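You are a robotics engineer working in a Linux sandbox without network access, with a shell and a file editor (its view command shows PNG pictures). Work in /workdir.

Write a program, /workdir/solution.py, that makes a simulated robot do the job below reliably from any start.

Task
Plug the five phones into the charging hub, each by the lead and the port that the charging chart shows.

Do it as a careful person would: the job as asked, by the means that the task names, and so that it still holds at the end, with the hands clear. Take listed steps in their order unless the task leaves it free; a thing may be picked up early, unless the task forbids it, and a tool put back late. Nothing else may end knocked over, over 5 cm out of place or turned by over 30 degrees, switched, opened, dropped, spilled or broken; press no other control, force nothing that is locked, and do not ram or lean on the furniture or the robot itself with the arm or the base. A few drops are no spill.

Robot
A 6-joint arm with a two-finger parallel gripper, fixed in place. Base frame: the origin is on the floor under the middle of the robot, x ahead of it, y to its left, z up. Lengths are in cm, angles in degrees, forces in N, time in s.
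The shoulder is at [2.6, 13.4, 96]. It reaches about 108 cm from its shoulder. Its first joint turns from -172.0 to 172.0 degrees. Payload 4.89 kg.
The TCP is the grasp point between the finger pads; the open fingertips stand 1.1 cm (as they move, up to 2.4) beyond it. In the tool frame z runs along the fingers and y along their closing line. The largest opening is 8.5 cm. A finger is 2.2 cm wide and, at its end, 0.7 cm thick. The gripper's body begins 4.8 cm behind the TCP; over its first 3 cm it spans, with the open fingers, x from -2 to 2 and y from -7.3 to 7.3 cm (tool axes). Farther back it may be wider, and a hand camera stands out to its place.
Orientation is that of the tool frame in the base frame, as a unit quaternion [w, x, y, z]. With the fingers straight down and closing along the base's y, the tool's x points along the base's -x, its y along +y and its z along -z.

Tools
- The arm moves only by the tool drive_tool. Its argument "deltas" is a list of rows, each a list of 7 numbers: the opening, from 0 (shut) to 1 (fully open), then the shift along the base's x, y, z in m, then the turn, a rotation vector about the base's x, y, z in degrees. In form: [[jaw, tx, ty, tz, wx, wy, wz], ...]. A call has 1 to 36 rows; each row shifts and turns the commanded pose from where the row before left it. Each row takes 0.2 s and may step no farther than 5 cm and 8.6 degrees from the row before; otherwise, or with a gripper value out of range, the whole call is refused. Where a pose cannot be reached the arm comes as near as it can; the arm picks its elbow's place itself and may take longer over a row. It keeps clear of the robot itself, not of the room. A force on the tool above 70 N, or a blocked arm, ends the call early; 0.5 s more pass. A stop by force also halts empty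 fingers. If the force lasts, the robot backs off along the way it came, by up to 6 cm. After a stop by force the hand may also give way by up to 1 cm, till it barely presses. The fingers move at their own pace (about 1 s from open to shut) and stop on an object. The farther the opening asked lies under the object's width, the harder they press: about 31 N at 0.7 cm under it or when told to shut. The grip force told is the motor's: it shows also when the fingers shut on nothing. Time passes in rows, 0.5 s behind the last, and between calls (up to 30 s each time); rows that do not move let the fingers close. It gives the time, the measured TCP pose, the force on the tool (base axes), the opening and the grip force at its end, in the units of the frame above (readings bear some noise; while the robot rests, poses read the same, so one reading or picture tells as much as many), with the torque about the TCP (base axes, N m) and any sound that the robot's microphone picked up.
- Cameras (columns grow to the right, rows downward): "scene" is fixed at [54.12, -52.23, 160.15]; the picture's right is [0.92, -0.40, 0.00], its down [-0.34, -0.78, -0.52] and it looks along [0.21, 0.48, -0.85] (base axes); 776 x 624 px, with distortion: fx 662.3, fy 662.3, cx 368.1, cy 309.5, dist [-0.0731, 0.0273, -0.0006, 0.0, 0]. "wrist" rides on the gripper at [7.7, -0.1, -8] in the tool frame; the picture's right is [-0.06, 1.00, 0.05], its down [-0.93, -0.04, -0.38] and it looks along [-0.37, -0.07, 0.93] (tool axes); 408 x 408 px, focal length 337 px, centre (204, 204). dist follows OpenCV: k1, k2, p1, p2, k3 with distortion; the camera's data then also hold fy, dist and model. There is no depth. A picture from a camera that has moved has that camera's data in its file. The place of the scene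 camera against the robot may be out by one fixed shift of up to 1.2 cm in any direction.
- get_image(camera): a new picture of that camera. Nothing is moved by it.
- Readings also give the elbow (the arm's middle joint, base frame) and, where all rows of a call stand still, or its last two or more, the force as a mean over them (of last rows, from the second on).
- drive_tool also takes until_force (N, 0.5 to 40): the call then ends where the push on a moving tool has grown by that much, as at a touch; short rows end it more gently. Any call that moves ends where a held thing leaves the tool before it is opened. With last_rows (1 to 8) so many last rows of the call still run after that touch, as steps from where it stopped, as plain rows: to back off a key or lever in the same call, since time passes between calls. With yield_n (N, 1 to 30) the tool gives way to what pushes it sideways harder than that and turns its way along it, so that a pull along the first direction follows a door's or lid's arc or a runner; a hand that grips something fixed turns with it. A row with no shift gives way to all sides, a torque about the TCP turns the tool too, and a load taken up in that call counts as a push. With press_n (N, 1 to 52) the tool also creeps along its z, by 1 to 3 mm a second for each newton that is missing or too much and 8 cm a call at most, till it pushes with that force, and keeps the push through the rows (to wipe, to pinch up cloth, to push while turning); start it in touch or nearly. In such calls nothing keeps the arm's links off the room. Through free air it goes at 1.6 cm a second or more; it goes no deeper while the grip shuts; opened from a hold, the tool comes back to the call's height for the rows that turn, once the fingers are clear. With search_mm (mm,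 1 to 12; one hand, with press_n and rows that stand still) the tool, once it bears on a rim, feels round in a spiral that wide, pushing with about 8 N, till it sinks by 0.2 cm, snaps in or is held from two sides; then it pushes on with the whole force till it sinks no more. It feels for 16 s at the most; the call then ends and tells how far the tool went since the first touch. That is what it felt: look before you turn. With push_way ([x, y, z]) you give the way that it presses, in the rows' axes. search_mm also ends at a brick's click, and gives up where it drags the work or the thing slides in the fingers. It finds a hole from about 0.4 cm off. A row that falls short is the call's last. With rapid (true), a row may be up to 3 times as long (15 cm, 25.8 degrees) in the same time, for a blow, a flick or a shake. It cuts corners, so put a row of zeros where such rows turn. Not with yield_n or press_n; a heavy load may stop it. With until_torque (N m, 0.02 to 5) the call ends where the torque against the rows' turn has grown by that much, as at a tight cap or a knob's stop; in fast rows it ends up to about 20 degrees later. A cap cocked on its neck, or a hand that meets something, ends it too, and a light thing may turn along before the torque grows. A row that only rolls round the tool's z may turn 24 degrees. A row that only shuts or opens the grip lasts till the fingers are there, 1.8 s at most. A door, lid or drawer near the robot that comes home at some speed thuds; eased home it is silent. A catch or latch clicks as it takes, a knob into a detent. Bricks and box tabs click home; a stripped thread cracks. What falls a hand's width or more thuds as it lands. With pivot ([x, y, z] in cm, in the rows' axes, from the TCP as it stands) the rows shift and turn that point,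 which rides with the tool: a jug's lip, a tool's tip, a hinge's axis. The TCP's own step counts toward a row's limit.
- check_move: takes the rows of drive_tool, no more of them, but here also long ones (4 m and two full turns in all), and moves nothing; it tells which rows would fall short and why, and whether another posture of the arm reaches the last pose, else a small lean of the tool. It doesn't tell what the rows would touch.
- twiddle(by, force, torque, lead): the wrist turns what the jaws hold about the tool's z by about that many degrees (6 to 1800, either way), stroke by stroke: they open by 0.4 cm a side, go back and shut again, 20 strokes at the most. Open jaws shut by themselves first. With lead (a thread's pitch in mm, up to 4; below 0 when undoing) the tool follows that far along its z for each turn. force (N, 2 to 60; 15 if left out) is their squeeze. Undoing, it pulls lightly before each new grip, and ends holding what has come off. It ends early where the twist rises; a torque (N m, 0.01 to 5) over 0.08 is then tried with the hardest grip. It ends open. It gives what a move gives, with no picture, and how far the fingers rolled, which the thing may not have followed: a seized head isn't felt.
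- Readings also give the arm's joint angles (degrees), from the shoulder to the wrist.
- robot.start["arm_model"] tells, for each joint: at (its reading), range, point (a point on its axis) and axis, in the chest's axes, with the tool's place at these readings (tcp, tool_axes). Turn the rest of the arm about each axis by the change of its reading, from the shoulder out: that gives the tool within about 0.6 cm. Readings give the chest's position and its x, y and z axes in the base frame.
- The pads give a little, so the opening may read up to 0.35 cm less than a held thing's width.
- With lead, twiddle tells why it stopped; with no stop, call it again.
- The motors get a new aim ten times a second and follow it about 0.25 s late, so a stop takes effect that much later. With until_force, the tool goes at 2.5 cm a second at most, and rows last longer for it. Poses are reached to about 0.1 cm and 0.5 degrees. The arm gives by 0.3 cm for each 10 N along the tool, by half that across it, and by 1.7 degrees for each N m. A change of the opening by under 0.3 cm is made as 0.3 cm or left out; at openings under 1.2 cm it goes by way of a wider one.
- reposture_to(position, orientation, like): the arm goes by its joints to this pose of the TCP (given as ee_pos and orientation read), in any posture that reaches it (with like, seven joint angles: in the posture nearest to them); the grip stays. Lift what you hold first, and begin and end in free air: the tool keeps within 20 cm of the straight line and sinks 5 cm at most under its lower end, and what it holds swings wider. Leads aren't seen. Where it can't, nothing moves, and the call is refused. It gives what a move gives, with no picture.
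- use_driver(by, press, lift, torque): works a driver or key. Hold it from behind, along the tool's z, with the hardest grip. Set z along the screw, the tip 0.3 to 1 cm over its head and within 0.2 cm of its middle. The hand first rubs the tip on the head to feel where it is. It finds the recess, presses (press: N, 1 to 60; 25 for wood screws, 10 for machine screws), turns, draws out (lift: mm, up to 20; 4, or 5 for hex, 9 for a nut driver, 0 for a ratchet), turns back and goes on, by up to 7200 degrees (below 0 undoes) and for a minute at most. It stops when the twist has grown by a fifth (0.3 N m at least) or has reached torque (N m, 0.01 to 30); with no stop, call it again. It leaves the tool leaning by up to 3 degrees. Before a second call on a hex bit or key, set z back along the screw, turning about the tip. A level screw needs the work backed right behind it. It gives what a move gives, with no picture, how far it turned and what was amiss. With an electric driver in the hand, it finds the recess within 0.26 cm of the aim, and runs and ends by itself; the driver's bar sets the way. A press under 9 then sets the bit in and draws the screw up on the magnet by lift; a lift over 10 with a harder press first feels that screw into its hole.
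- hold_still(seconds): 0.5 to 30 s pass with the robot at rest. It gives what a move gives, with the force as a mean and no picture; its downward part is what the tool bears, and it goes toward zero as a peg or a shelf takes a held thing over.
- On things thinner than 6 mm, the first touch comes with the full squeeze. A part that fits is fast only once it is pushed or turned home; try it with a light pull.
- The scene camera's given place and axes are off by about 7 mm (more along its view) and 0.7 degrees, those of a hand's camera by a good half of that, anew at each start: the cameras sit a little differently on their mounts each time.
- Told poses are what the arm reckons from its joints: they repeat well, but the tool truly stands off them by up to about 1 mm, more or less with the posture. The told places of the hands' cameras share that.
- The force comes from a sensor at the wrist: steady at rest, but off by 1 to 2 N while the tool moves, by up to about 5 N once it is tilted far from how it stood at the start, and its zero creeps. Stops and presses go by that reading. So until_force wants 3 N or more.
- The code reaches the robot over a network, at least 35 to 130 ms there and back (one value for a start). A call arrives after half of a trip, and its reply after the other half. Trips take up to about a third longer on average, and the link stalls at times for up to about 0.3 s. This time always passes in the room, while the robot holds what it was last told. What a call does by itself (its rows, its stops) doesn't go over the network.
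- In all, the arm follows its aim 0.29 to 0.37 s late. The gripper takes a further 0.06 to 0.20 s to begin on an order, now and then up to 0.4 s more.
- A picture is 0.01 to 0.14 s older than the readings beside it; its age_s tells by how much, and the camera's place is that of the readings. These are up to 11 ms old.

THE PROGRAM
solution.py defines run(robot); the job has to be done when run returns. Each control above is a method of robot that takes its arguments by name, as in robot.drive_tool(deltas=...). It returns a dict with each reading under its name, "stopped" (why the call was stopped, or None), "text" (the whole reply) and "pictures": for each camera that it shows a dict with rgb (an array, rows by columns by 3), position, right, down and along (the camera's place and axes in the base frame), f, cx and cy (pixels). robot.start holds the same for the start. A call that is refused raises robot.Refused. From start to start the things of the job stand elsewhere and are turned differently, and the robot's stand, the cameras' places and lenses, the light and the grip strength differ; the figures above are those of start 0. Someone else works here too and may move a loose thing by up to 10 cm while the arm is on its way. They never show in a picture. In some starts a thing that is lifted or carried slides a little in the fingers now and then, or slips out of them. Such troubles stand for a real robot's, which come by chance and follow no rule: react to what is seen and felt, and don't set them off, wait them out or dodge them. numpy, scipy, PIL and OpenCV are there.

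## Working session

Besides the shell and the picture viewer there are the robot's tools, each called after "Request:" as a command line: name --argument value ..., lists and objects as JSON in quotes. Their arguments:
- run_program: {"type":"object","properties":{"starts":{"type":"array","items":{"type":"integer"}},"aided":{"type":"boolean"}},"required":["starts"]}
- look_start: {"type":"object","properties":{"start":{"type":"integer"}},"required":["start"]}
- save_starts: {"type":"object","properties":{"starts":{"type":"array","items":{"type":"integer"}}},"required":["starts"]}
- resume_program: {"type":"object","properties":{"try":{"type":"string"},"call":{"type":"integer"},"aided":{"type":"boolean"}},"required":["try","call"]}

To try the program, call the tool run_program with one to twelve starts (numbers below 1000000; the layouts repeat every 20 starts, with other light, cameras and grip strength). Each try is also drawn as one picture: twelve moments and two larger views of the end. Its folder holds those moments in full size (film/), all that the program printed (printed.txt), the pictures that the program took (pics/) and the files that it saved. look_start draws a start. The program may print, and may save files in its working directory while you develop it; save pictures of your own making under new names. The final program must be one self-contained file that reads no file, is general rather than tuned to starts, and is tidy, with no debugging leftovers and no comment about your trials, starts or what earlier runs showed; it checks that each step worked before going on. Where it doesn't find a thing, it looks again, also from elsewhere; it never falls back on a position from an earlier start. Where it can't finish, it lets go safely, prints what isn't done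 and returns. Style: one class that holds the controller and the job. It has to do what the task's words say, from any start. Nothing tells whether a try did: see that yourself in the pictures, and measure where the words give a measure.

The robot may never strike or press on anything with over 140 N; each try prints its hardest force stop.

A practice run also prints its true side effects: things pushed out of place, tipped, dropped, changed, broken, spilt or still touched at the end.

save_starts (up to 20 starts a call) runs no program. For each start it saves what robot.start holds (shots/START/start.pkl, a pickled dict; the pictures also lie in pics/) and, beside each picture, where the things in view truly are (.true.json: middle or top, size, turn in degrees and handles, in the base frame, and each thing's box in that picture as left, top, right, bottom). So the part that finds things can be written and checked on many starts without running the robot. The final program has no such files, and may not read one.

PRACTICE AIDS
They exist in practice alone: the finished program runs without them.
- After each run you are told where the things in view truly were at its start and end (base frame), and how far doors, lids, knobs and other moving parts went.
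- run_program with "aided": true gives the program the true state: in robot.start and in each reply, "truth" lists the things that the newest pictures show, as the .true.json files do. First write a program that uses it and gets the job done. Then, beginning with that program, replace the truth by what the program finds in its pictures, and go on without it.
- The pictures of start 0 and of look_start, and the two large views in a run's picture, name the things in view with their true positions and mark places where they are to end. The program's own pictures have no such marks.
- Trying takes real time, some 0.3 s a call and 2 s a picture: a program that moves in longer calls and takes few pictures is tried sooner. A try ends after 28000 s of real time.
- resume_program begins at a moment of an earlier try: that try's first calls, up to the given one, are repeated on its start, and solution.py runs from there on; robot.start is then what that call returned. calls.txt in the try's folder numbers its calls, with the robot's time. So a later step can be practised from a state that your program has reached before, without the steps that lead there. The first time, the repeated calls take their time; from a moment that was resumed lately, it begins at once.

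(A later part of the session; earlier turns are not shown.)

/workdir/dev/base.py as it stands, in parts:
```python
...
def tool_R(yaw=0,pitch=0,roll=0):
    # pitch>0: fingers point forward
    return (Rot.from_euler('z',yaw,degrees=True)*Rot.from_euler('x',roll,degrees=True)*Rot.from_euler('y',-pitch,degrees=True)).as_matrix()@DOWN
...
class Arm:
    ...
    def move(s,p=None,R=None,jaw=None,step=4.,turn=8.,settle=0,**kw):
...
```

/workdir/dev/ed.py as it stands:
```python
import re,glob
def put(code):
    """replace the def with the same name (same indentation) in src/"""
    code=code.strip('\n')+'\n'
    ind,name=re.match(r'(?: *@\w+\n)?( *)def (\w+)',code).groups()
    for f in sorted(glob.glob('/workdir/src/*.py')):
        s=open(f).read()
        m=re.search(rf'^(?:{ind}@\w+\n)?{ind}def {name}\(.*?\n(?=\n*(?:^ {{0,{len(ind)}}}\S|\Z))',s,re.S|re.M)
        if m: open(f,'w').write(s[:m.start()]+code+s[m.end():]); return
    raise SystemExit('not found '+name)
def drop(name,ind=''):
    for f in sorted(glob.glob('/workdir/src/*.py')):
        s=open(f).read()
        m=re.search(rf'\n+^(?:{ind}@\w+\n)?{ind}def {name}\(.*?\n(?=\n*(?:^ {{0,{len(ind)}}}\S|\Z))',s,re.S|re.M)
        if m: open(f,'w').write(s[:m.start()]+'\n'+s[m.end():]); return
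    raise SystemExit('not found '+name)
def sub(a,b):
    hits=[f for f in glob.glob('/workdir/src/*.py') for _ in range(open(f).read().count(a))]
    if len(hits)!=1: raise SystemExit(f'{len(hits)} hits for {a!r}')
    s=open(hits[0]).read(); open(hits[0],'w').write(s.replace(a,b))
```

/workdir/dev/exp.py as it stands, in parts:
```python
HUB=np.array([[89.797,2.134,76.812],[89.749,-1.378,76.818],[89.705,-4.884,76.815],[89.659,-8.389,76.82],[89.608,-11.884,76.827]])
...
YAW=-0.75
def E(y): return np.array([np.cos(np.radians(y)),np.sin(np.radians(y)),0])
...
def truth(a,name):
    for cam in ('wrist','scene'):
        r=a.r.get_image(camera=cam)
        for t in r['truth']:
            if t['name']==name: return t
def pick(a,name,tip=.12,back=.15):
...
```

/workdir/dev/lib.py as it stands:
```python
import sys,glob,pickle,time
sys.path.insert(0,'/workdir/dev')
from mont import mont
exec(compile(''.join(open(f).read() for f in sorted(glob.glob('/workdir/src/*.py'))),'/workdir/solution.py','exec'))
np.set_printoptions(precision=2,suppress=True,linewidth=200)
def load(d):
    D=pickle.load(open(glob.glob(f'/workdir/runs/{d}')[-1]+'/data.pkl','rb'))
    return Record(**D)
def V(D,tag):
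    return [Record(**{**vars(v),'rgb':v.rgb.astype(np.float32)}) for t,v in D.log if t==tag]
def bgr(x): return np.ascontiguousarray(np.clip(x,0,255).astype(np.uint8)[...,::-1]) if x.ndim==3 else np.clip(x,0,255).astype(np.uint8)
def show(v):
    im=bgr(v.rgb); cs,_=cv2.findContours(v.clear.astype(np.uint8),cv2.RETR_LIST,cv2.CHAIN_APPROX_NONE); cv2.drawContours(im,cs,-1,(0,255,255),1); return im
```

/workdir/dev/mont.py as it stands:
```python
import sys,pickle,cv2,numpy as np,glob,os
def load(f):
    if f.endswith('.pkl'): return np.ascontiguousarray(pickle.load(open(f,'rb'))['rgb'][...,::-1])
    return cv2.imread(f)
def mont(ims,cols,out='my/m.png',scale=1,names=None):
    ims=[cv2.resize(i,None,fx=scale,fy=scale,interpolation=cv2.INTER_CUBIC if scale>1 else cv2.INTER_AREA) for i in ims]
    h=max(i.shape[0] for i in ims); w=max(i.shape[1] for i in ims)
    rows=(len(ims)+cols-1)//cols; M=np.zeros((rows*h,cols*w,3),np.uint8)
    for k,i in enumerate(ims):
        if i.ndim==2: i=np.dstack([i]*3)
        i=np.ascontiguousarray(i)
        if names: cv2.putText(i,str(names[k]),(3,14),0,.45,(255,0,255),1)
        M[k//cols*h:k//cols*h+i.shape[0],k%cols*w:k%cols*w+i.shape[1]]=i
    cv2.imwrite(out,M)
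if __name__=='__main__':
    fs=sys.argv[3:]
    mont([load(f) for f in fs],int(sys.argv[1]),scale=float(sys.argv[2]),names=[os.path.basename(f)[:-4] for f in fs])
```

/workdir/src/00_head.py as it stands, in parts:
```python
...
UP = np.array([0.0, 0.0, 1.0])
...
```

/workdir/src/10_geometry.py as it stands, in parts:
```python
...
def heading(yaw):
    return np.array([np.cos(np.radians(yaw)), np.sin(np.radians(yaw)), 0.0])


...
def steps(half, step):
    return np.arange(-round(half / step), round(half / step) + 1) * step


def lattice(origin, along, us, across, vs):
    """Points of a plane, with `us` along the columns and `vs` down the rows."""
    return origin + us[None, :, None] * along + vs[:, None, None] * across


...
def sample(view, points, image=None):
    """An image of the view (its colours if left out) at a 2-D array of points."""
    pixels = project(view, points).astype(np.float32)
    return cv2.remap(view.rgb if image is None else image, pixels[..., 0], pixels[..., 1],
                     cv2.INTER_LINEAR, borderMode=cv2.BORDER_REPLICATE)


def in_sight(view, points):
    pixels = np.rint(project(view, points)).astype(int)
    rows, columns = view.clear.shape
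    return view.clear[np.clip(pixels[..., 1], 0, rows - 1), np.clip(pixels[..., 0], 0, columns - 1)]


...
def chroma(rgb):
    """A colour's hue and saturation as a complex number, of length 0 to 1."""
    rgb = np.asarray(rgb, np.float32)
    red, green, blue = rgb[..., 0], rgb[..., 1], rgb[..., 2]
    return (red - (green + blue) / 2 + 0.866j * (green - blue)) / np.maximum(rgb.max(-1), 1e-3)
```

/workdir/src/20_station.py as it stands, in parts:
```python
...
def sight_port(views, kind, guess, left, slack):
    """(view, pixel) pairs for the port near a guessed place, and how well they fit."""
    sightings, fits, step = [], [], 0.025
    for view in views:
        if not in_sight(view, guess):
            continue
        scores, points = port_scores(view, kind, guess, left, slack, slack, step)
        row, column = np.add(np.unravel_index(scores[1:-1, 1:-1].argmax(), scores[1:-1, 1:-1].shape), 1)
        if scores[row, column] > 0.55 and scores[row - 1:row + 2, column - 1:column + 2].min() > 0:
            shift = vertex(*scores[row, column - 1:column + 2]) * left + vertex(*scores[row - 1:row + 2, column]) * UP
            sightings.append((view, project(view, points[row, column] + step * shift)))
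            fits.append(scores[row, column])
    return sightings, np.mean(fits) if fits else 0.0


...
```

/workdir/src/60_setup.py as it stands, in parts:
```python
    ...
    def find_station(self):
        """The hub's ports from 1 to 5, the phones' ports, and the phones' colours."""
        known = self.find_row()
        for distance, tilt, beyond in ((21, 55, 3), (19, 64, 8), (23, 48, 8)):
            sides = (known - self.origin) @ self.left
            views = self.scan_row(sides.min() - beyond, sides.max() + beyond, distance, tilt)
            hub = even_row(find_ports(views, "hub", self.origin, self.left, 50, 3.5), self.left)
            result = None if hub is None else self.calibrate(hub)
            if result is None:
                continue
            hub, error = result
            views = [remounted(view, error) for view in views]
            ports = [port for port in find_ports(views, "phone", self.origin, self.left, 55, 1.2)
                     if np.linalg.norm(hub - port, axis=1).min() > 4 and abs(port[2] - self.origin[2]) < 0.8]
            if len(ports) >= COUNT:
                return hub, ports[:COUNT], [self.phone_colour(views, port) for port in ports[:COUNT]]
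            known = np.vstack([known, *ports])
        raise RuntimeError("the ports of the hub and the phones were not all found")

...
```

View /workdir/my/m.png

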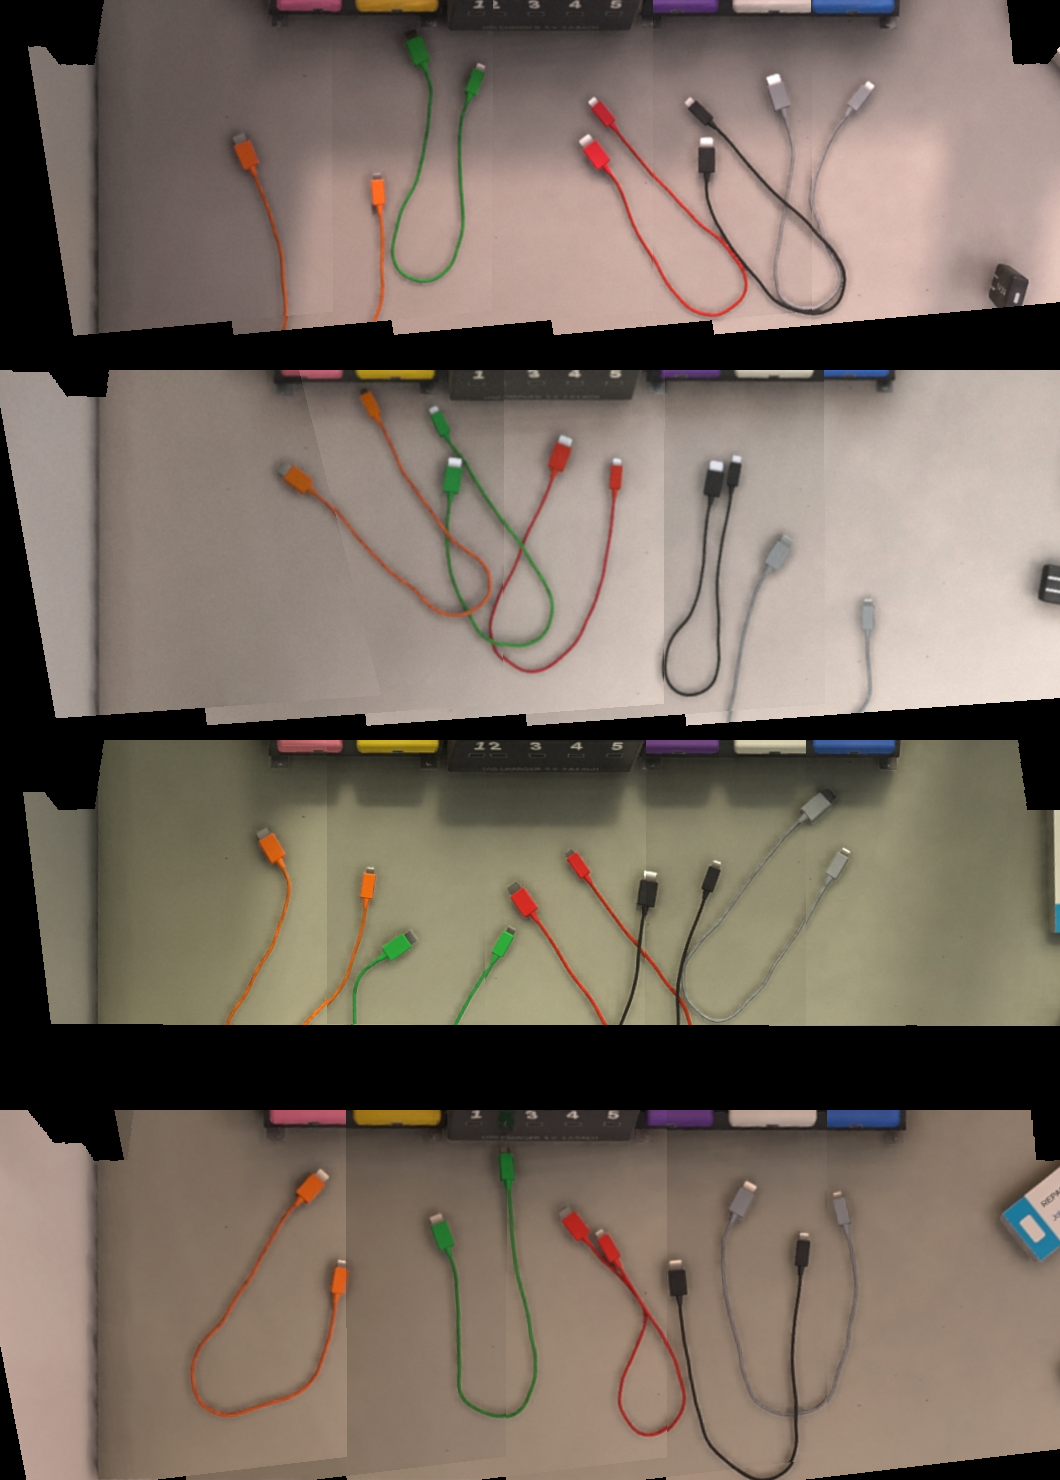

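```bash
cd /workdir; cat > /tmp/e.py <<'EOF'
import sys; sys.path.insert(0,'/workdir/dev')
from ed import *
sub("return sightings, np.mean(fits) if fits else 0.0","return sightings, sum(fits)")
sub('''                     if np.linalg.norm(hub - port, axis=1).min() > 4 and abs(port[2] - self.origin[2]) < 0.8]''',
'''                     if np.linalg.norm(hub - port, axis=1).min() > 4.5 and abs(port[2] - self.origin[2]) < 0.8
                     and abs((port - self.origin) @ self.ahead) < 2.2]''')
EOF
python3 /tmp/e.py; cat > dev/t1.py <<'EOF'
from lib import *
ims=[]
for s in (1,4,5,7,9,14,15,16):
    D=load(f'008_start{s}'); out=[]
    for col in ('grey','black','red','orange','green'):
        rs=[]
        for kind in ('wide','small'):
            n=f'{kind} {col} plug'; t=D.truth[n]; c=np.array(t['centre'])+UP*.4
            for i,v in enumerate(V(D,n)+V(D,'survey')):
                if not in_sight(v,c): continue
                G=lattice(c,heading(t['yaw']+90),steps(4,.05),heading(t['yaw']),steps(4,.05)); I=sample(v,G)
                bg=np.median(I[30:-30,30:-30],axis=(0,1)); r=np.median(I[73:88,65:96],axis=(0,1))/bg; rs.append(r)
                if col=='grey' and kind=='small' and i<4 and s in (4,7,9,15): ims.append(bgr(I*170/bg.mean()))
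                if col=='black' and kind=='wide' and i<4 and s in (4,7,9,15): ims.append(bgr(I*170/bg.mean()))
        rs=np.array(rs); ch=chroma(rs); h=np.angle(ch/ch.mean(),deg=True)+np.angle(ch.mean(),deg=True)
        out.append('%s V%.2f-%.2f S%.2f-%.2f H%d..%d'%(col,rs.max(1).min(),rs.max(1).max(),abs(ch).min(),abs(ch).max(),h.min(),h.max()))
    v=V(D,'survey')[2]; ch=chroma(v.rgb/cv2.medianBlur(v.rgb.astype(np.uint8),31).clip(1)); print(s,' | '.join(out),'noise %.3f'%np.median(abs(ch)))
mont(ims,8,scale=1.1)
EOF
python3 dev/t1.py
```

```text
1 grey V1.13-1.25 S0.06-0.09 H-146..-138 | black V0.38-0.63 S0.02-0.07 H-132..-81 | red V1.37-1.57 S0.54-0.73 H-7..-5 | orange V1.44-1.61 S0.63-0.72 H19..26 | green V1.15-1.30 S0.49-0.65 H126..132 noise 0.011
4 grey V0.95-1.00 S0.08-0.11 H-142..-134 | black V0.31-0.58 S0.05-0.11 H-123..-104 | red V1.20-1.35 S0.49-0.69 H-7..-4 | orange V1.25-1.34 S0.55-0.67 H17..34 | green V0.96-1.08 S0.43-0.64 H129..132 noise 0.009
5 grey V0.89-0.97 S0.10-0.11 H-158..-153 | black V0.34-0.66 S0.06-0.09 H-159..-140 | red V1.02-1.15 S0.59-0.75 H3..6 | orange V1.18-1.52 S0.67-0.80 H30..36 | green V1.01-1.15 S0.46-0.64 H136..141 noise 0.010
7 grey V1.07-1.26 S0.04-0.12 H-212..-136 | black V0.36-0.44 S0.04-0.09 H-142..-127 | red V1.15-1.33 S0.67-0.75 H6..8 | orange V1.33-1.41 S0.68-0.76 H29..36 | green V1.00-1.09 S0.55-0.60 H140..148 noise 0.012
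9 grey V1.16-1.71 S0.10-0.13 H-130..-122 | black V0.34-0.57 S0.06-0.12 H-123..-86 | red V1.37-1.44 S0.68-0.78 H-1..0 | orange V1.56-1.74 S0.68-0.79 H23..29 | green V1.10-1.16 S0.56-0.66 H131..135 noise 0.014
14 grey V1.00-1.03 S0.08-0.12 H-160..-149 | black V0.33-0.88 S0.01-0.11 H-149..-37 | red V1.08-1.14 S0.53-0.74 H3..4 | orange V1.18-1.26 S0.53-0.76 H30..33 | green V0.99-1.10 S0.47-0.63 H134..145 noise 0.010
15 grey V0.97-1.07 S0.10-0.17 H-130..-123 | black V0.29-0.50 S0.11-0.17 H-128..-103 | red V1.03-1.13 S0.65-0.74 H0..1 | orange V1.12-1.35 S0.65-0.71 H25..35 | green V0.85-0.92 S0.48-0.62 H136..139 noise 0.018
16 grey V1.16-1.24 S0.12-0.14 H-136..-130 | black V0.38-0.47 S0.06-0.12 H-129..-81 | red V1.31-1.44 S0.63-0.76 H0..1 | orange V1.48-1.70 S0.71-0.77 H25..30 | green V1.11-1.29 S0.58-0.65 H134..138 noise 0.011
```

View /workdir/my/m.png

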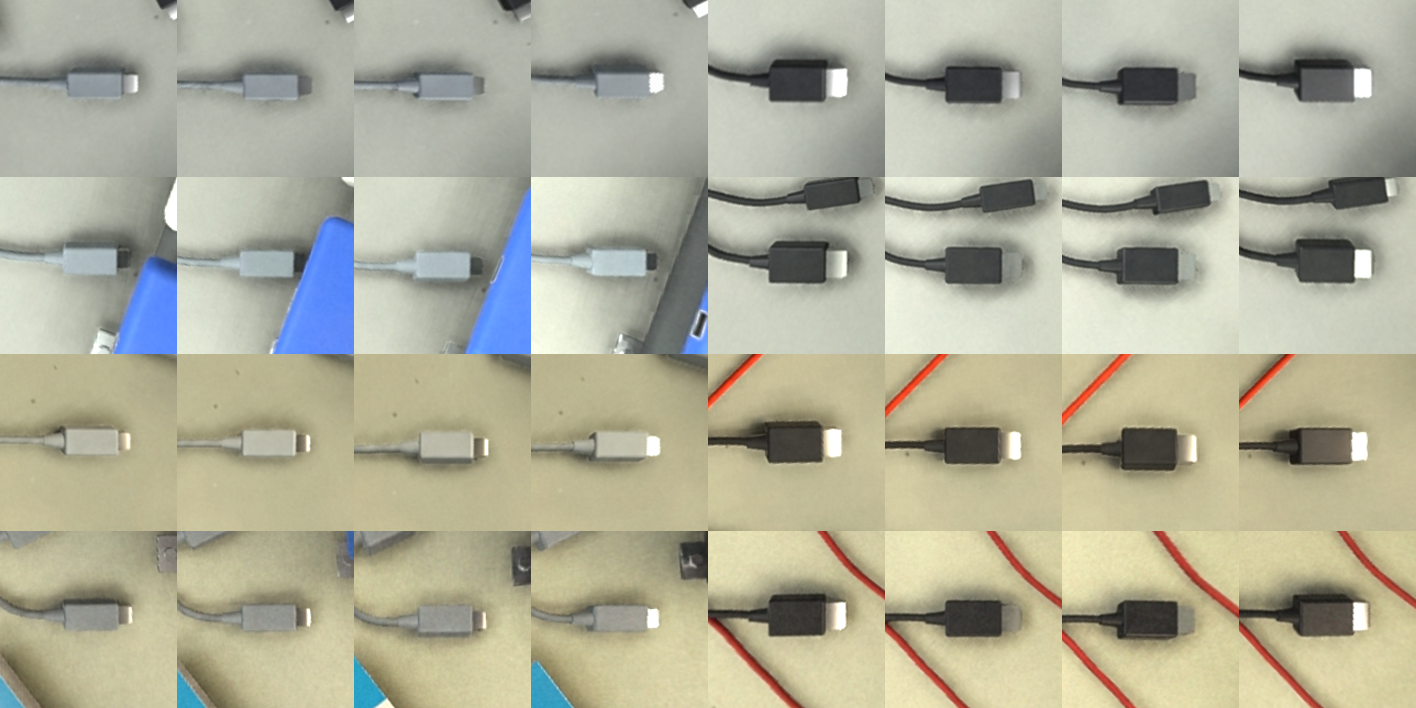

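```bash
cd /workdir; cat dev/base.py dev/exp.py > solution.py; cat >> solution.py <<'EOF'
def run(robot):
    a=Arm(robot)
    a.move([75,-3,100],settle=2)
    for name,way,press in [('wide black plug',(0,-3),.1),('small red plug',(-3,0),.1),('small black plug',(0,3),.1),('wide grey plug',(-3,-1),.2),('wide orange plug',(0,4),.0),('small orange plug',(-2,-3),.3),('wide red plug',(-4,0),.1)]:
        t=truth(a,name); yaw=t['yaw']+90; c=np.array(t['centre'])
        a.move([*c[:2],84],tool_R(yaw),jaw=0); a.move([*c[:2],76.5],settle=1)
        r=a.move([*c[:2],75.2],step=.1,until_force=3); s0=(r['ee_pos'][2],r['ft_force'])
        r=a.move(a.p-Z*press,settle=1); s1=(r['ee_pos'][2],r['ft_force'])
        r=a.move(a.p+[*way,0],step=.4); s2=(r['ee_pos'][2],r['ft_force'],r['stopped'])
        r=a.move(a.p+Z*7); t2=truth(a,name)
        print(name,way,s0,s1,s2,(t2['centre']-c).round(1),t2['yaw']-t['yaw'],t2['foot_top_z'],r['stopped'])
        a.move([*a.p[:2],84])
    # pushing capacity of the grip, and an upside-down test
    dz,L=pick(a,'wide red plug'); q=HUB[0]+Z*dz-E(YAW)*L+[0,-1.7,0]
    a.move(q-E(YAW)*.5+Z*3,tool_R(YAW)); a.move(q-E(YAW)*.3,settle=1)
    o=[]
    for i in range(13):
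        r=a.move(a.p+E(YAW)*.12); o.append((round(r['ee_pos'][0]-q[0],2).item(),r['ft_force'][0]))
    print(o)
EOF
```

```text
(no output)
```

Request:
run_program --starts '[0]' --aided true

```text
start 0: the program ran to its end; ended at 111 s after 91 calls; force stops 0; side effects: charge lead red a is still touched; picture: runs/009_start0/film.png
truly, at the start (base frame, cm): red lead middle [71.2, -3.7, 72.8]; wide red plug middle [86.7, -1.5, 73.0], turned -112.0 degrees; small red plug middle [80.0, -8.7, 73.0], turned -75.0 degrees; green lead middle [74.2, 9.9, 73.0]; wide green plug middle [83.9, 13.0, 73.0], turned -100.0 degrees; small green plug middle [87.7, 12.3, 73.0], turned -60.0 degrees; grey lead middle [63.8, -34.5, 72.8]; wide grey plug middle [73.3, -29.1, 73.0], turned -95.0 degrees; small grey plug middle [78.3, -34.3, 73.0], turned -90.0 degrees; black lead middle [66.2, -17.6, 72.8]; wide black plug middle [79.9, -16.4, 73.0], turned -119.0 degrees; small black plug middle [75.6, -27.3, 73.0], turned -94.0 degrees; orange lead middle [64.8, 10.4, 72.8]; wide orange plug middle [79.1, 17.2, 73.0], turned -80.0 degrees; small orange plug middle [73.5, 11.5, 73.0], turned -70.0 degrees
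truly, at the end (base frame, cm): red lead middle [71.9, -3.3, 73.7]; wide red plug middle [87.6, 0.4, 76.7], turned -91.0 degrees; small red plug middle [80.2, -8.8, 73.0], turned -79.0 degrees; green lead middle [74.2, 9.9, 73.0]; grey lead middle [63.8, -34.6, 72.8]; wide grey plug middle [73.4, -29.0, 73.0], turned -90.0 degrees; small grey plug middle [78.3, -34.3, 73.0], turned -89.0 degrees; black lead middle [66.1, -17.5, 72.8]; wide black plug middle [79.9, -16.5, 73.0], turned -118.0 degrees; small black plug middle [75.7, -27.1, 73.0], turned -97.0 degrees; orange lead middle [64.8, 10.3, 72.8]; small orange plug middle [73.6, 11.1, 73.0], turned -74.0 degrees; yellow phone middle [97.7, 9.1, 77.0], turned -91.0 degrees; pink phone middle [97.9, 18.0, 77.0], turned -91.0 degrees; purple phone middle [97.4, -19.1, 77.0], turned -91.0 degrees; charging chart middle [116.0, -3.6, 85.5], turned -91.0 degrees
wide black plug (0, -3) (75.88, [0.3, -0.2, 0.6]) (75.88, [0.3, -0.1, 2.8]) (75.78, [0.1, -0.1, 0.7], None) [ 0.  -0.1  0. ] 1.0 [72.6, 73.5] None
small red plug (-3, 0) (75.74, [0.0, 0.3, 0.9]) (75.74, [-0.5, 0.4, 3.4]) (75.63, [0.1, 0.2, 0.7], None) [0.1 0.  0. ] -3.0 [72.6, 73.4] None
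small black plug (0, 3) (75.75, [-0.3, 0.0, 1.0]) (75.75, [-0.1, 0.3, 3.2]) (75.59, [0.0, -0.1, 0.7], None) [0.1 0.2 0. ] -3.0 [72.6, 73.4] None
wide grey plug (-3, -1) (75.86, [0.2, -0.3, 1.1]) (75.86, [-0.7, 0.5, 5.1]) (75.65, [-0.3, -0.4, 0.2], None) [0.1 0.1 0. ] 5.0 [72.6, 73.5] None
wide orange plug (0, 4) (75.86, [0.3, -0.1, 1.6]) (75.87, [0.1, 0.2, 0.7]) (75.87, [-0.2, 0.0, 0.5], None) [0. 0. 0.] -1.0 [72.6, 73.5] None
small orange plug (-2, -3) (75.75, [-0.1, -0.1, 0.6]) (75.75, [-1.6, 0.0, 6.8]) (75.47, [0.5, 0.0, 0.7], None) [ 0.1 -0.4  0. ] -4.0 [72.6, 73.4] None
wide red plug (-4, 0) (75.89, [0.0, 0.3, 0.9]) (75.89, [-0.7, 0.2, 2.9]) (75.8, [-0.2, 0.1, 0.6], None) [-0.2  0.   0. ] 4.0 [72.6, 73.5] None
{'name': 'wide red plug', 'centre': [86.5, -1.6, 80.0], 'size': [1.7, 0.9, 4.4], 'yaw': -108.0, 'tilt': 90, 'foot_top_z': [79.5, 80.5]} 31.2
[(-0.2, -0.4), (-0.07, 0.0), (0.03, -0.2), (0.07, -3.1), (0.08, -7.3), (0.08, -10.2), (0.09, -14.6), (0.09, -17.8), (0.1, -22.1), (0.11, -24.8), (0.14, -31.5), (0.14, -31.5), (0.28, -32.9)]
```

```bash
cd /workdir && ls && cat build.sh && cat src/00_head.py src/10_geometry.py
```

```text
__pycache__
build.sh
dev
my
pics
runs
shots
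solution.py
src
start0
#!/bin/bash
# usage: build.sh [dev tail file]
cd /workdir; cat src/*.py $1 > solution.py; python3 -m py_compile solution.py; wc -l solution.py
"""Plugs five phones into a charging hub, by the leads and ports that the chart shows.

Lengths are in cm, angles in degrees, forces in N, all in the robot's base frame.
A pose of the tool is a position and a turn (yaw, pitch, roll); with no turn the
fingers point down and the hand camera looks ahead from behind them.
"""
import itertools
from types import SimpleNamespace as Record

import cv2
import numpy as np
from scipy import ndimage
from scipy.optimize import least_squares, linear_sum_assignment
from scipy.spatial.transform import Rotation

COUNT = 5
UP = np.array([0.0, 0.0, 1.0])
FINGERS_DOWN = np.diag([-1.0, 1.0, -1.0])

FULL_OPENING = 8.5
FINGER_REACH = 2.4          # from the TCP to the fingertips, at small openings
FINGER_HALF_WIDTH = 1.1

HOLES = {"hub": (1.3, 0.54), "phone": (0.94, 0.36)}
RIM = 0.09                  # the bright edging of a port
PORT_HEIGHT = 4.2           # of the hub's ports over its foot


# ---------------------------------------------------------------- geometry

def heading(yaw):
    return np.array([np.cos(np.radians(yaw)), np.sin(np.radians(yaw)), 0.0])


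def bearing(vector):
    return float(np.degrees(np.arctan2(vector[1], vector[0])))


def wrap(angle):
    return (angle + 180.0) % 360.0 - 180.0


def axes_of(turn):
    """Columns ahead, left and up for a turn; a positive pitch raises the nose."""
    return Rotation.from_euler("ZXY", [turn[0], turn[2], -turn[1]], degrees=True).as_matrix()


def turn_of(axes):
    yaw, roll, dip = Rotation.from_matrix(axes).as_euler("ZXY", degrees=True)
    return np.array([yaw, -dip, roll])


def steps(half, step):
    return np.arange(-round(half / step), round(half / step) + 1) * step


def lattice(origin, along, us, across, vs):
    """Points of a plane, with `us` along the columns and `vs` down the rows."""
    return origin + us[None, :, None] * along + vs[:, None, None] * across


def project(view, points):
    local = (np.asarray(points) - view.position) @ view.axes.T
    return local[..., :2] / np.maximum(local[..., 2:], 0.5) * view.focal + view.centre


def ray(view, pixels):
    flat = (np.asarray(pixels, float) - view.centre) / view.focal
    way = np.concatenate([flat, np.ones(flat.shape[:-1] + (1,))], -1) @ view.axes
    return way / np.linalg.norm(way, axis=-1, keepdims=True)


def on_level(view, pixels, height):
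    way = ray(view, pixels)
    return view.position + way * (height - view.position[2]) / np.minimum(way[..., 2:], -1e-3)


def triangulate(sightings):
    """The point nearest to the rays of (view, pixel) pairs, and its largest miss."""
    across = [np.eye(3) - np.outer(ray(v, px), ray(v, px)) for v, px in sightings]
    places = [view.position for view, _ in sightings]
    point = np.linalg.lstsq(sum(across), sum(a @ p for a, p in zip(across, places)), rcond=None)[0]
    return point, max(np.linalg.norm(a @ (point - p)) for a, p in zip(across, places))


def sample(view, points, image=None):
    """An image of the view (its colours if left out) at a 2-D array of points."""
    pixels = project(view, points).astype(np.float32)
    return cv2.remap(view.rgb if image is None else image, pixels[..., 0], pixels[..., 1],
                     cv2.INTER_LINEAR, borderMode=cv2.BORDER_REPLICATE)


def in_sight(view, points):
    pixels = np.rint(project(view, points)).astype(int)
    rows, columns = view.clear.shape
    return view.clear[np.clip(pixels[..., 1], 0, rows - 1), np.clip(pixels[..., 0], 0, columns - 1)]


def remounted(view, error):
    """The view with its camera shifted and turned by six numbers in its own axes."""
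    return Record(**{**vars(view), "position": view.position + error[:3] @ view.axes,
                     "axes": Rotation.from_rotvec(error[3:]).as_matrix() @ view.axes})


def vertex(before, at, after):
    """Offset of the top of a parabola through three equally spaced values."""
    return np.clip(0.5 * (before - after) / np.minimum(before - 2 * at + after, -1e-9), -1, 1)


def disc(radius):
    return cv2.getStructuringElement(cv2.MORPH_ELLIPSE, (2 * int(radius) + 1,) * 2)


def peaks(scores, least, apart):
    """Rows and columns of the local maxima over `least`."""
    return np.argwhere((scores > least) & (scores >= ndimage.maximum_filter(scores, apart)))


def chroma(rgb):
    """A colour's hue and saturation as a complex number, of length 0 to 1."""
    rgb = np.asarray(rgb, np.float32)
    red, green, blue = rgb[..., 0], rgb[..., 1], rgb[..., 2]
    return (red - (green + blue) / 2 + 0.866j * (green - blue)) / np.maximum(rgb.max(-1), 1e-3)
```

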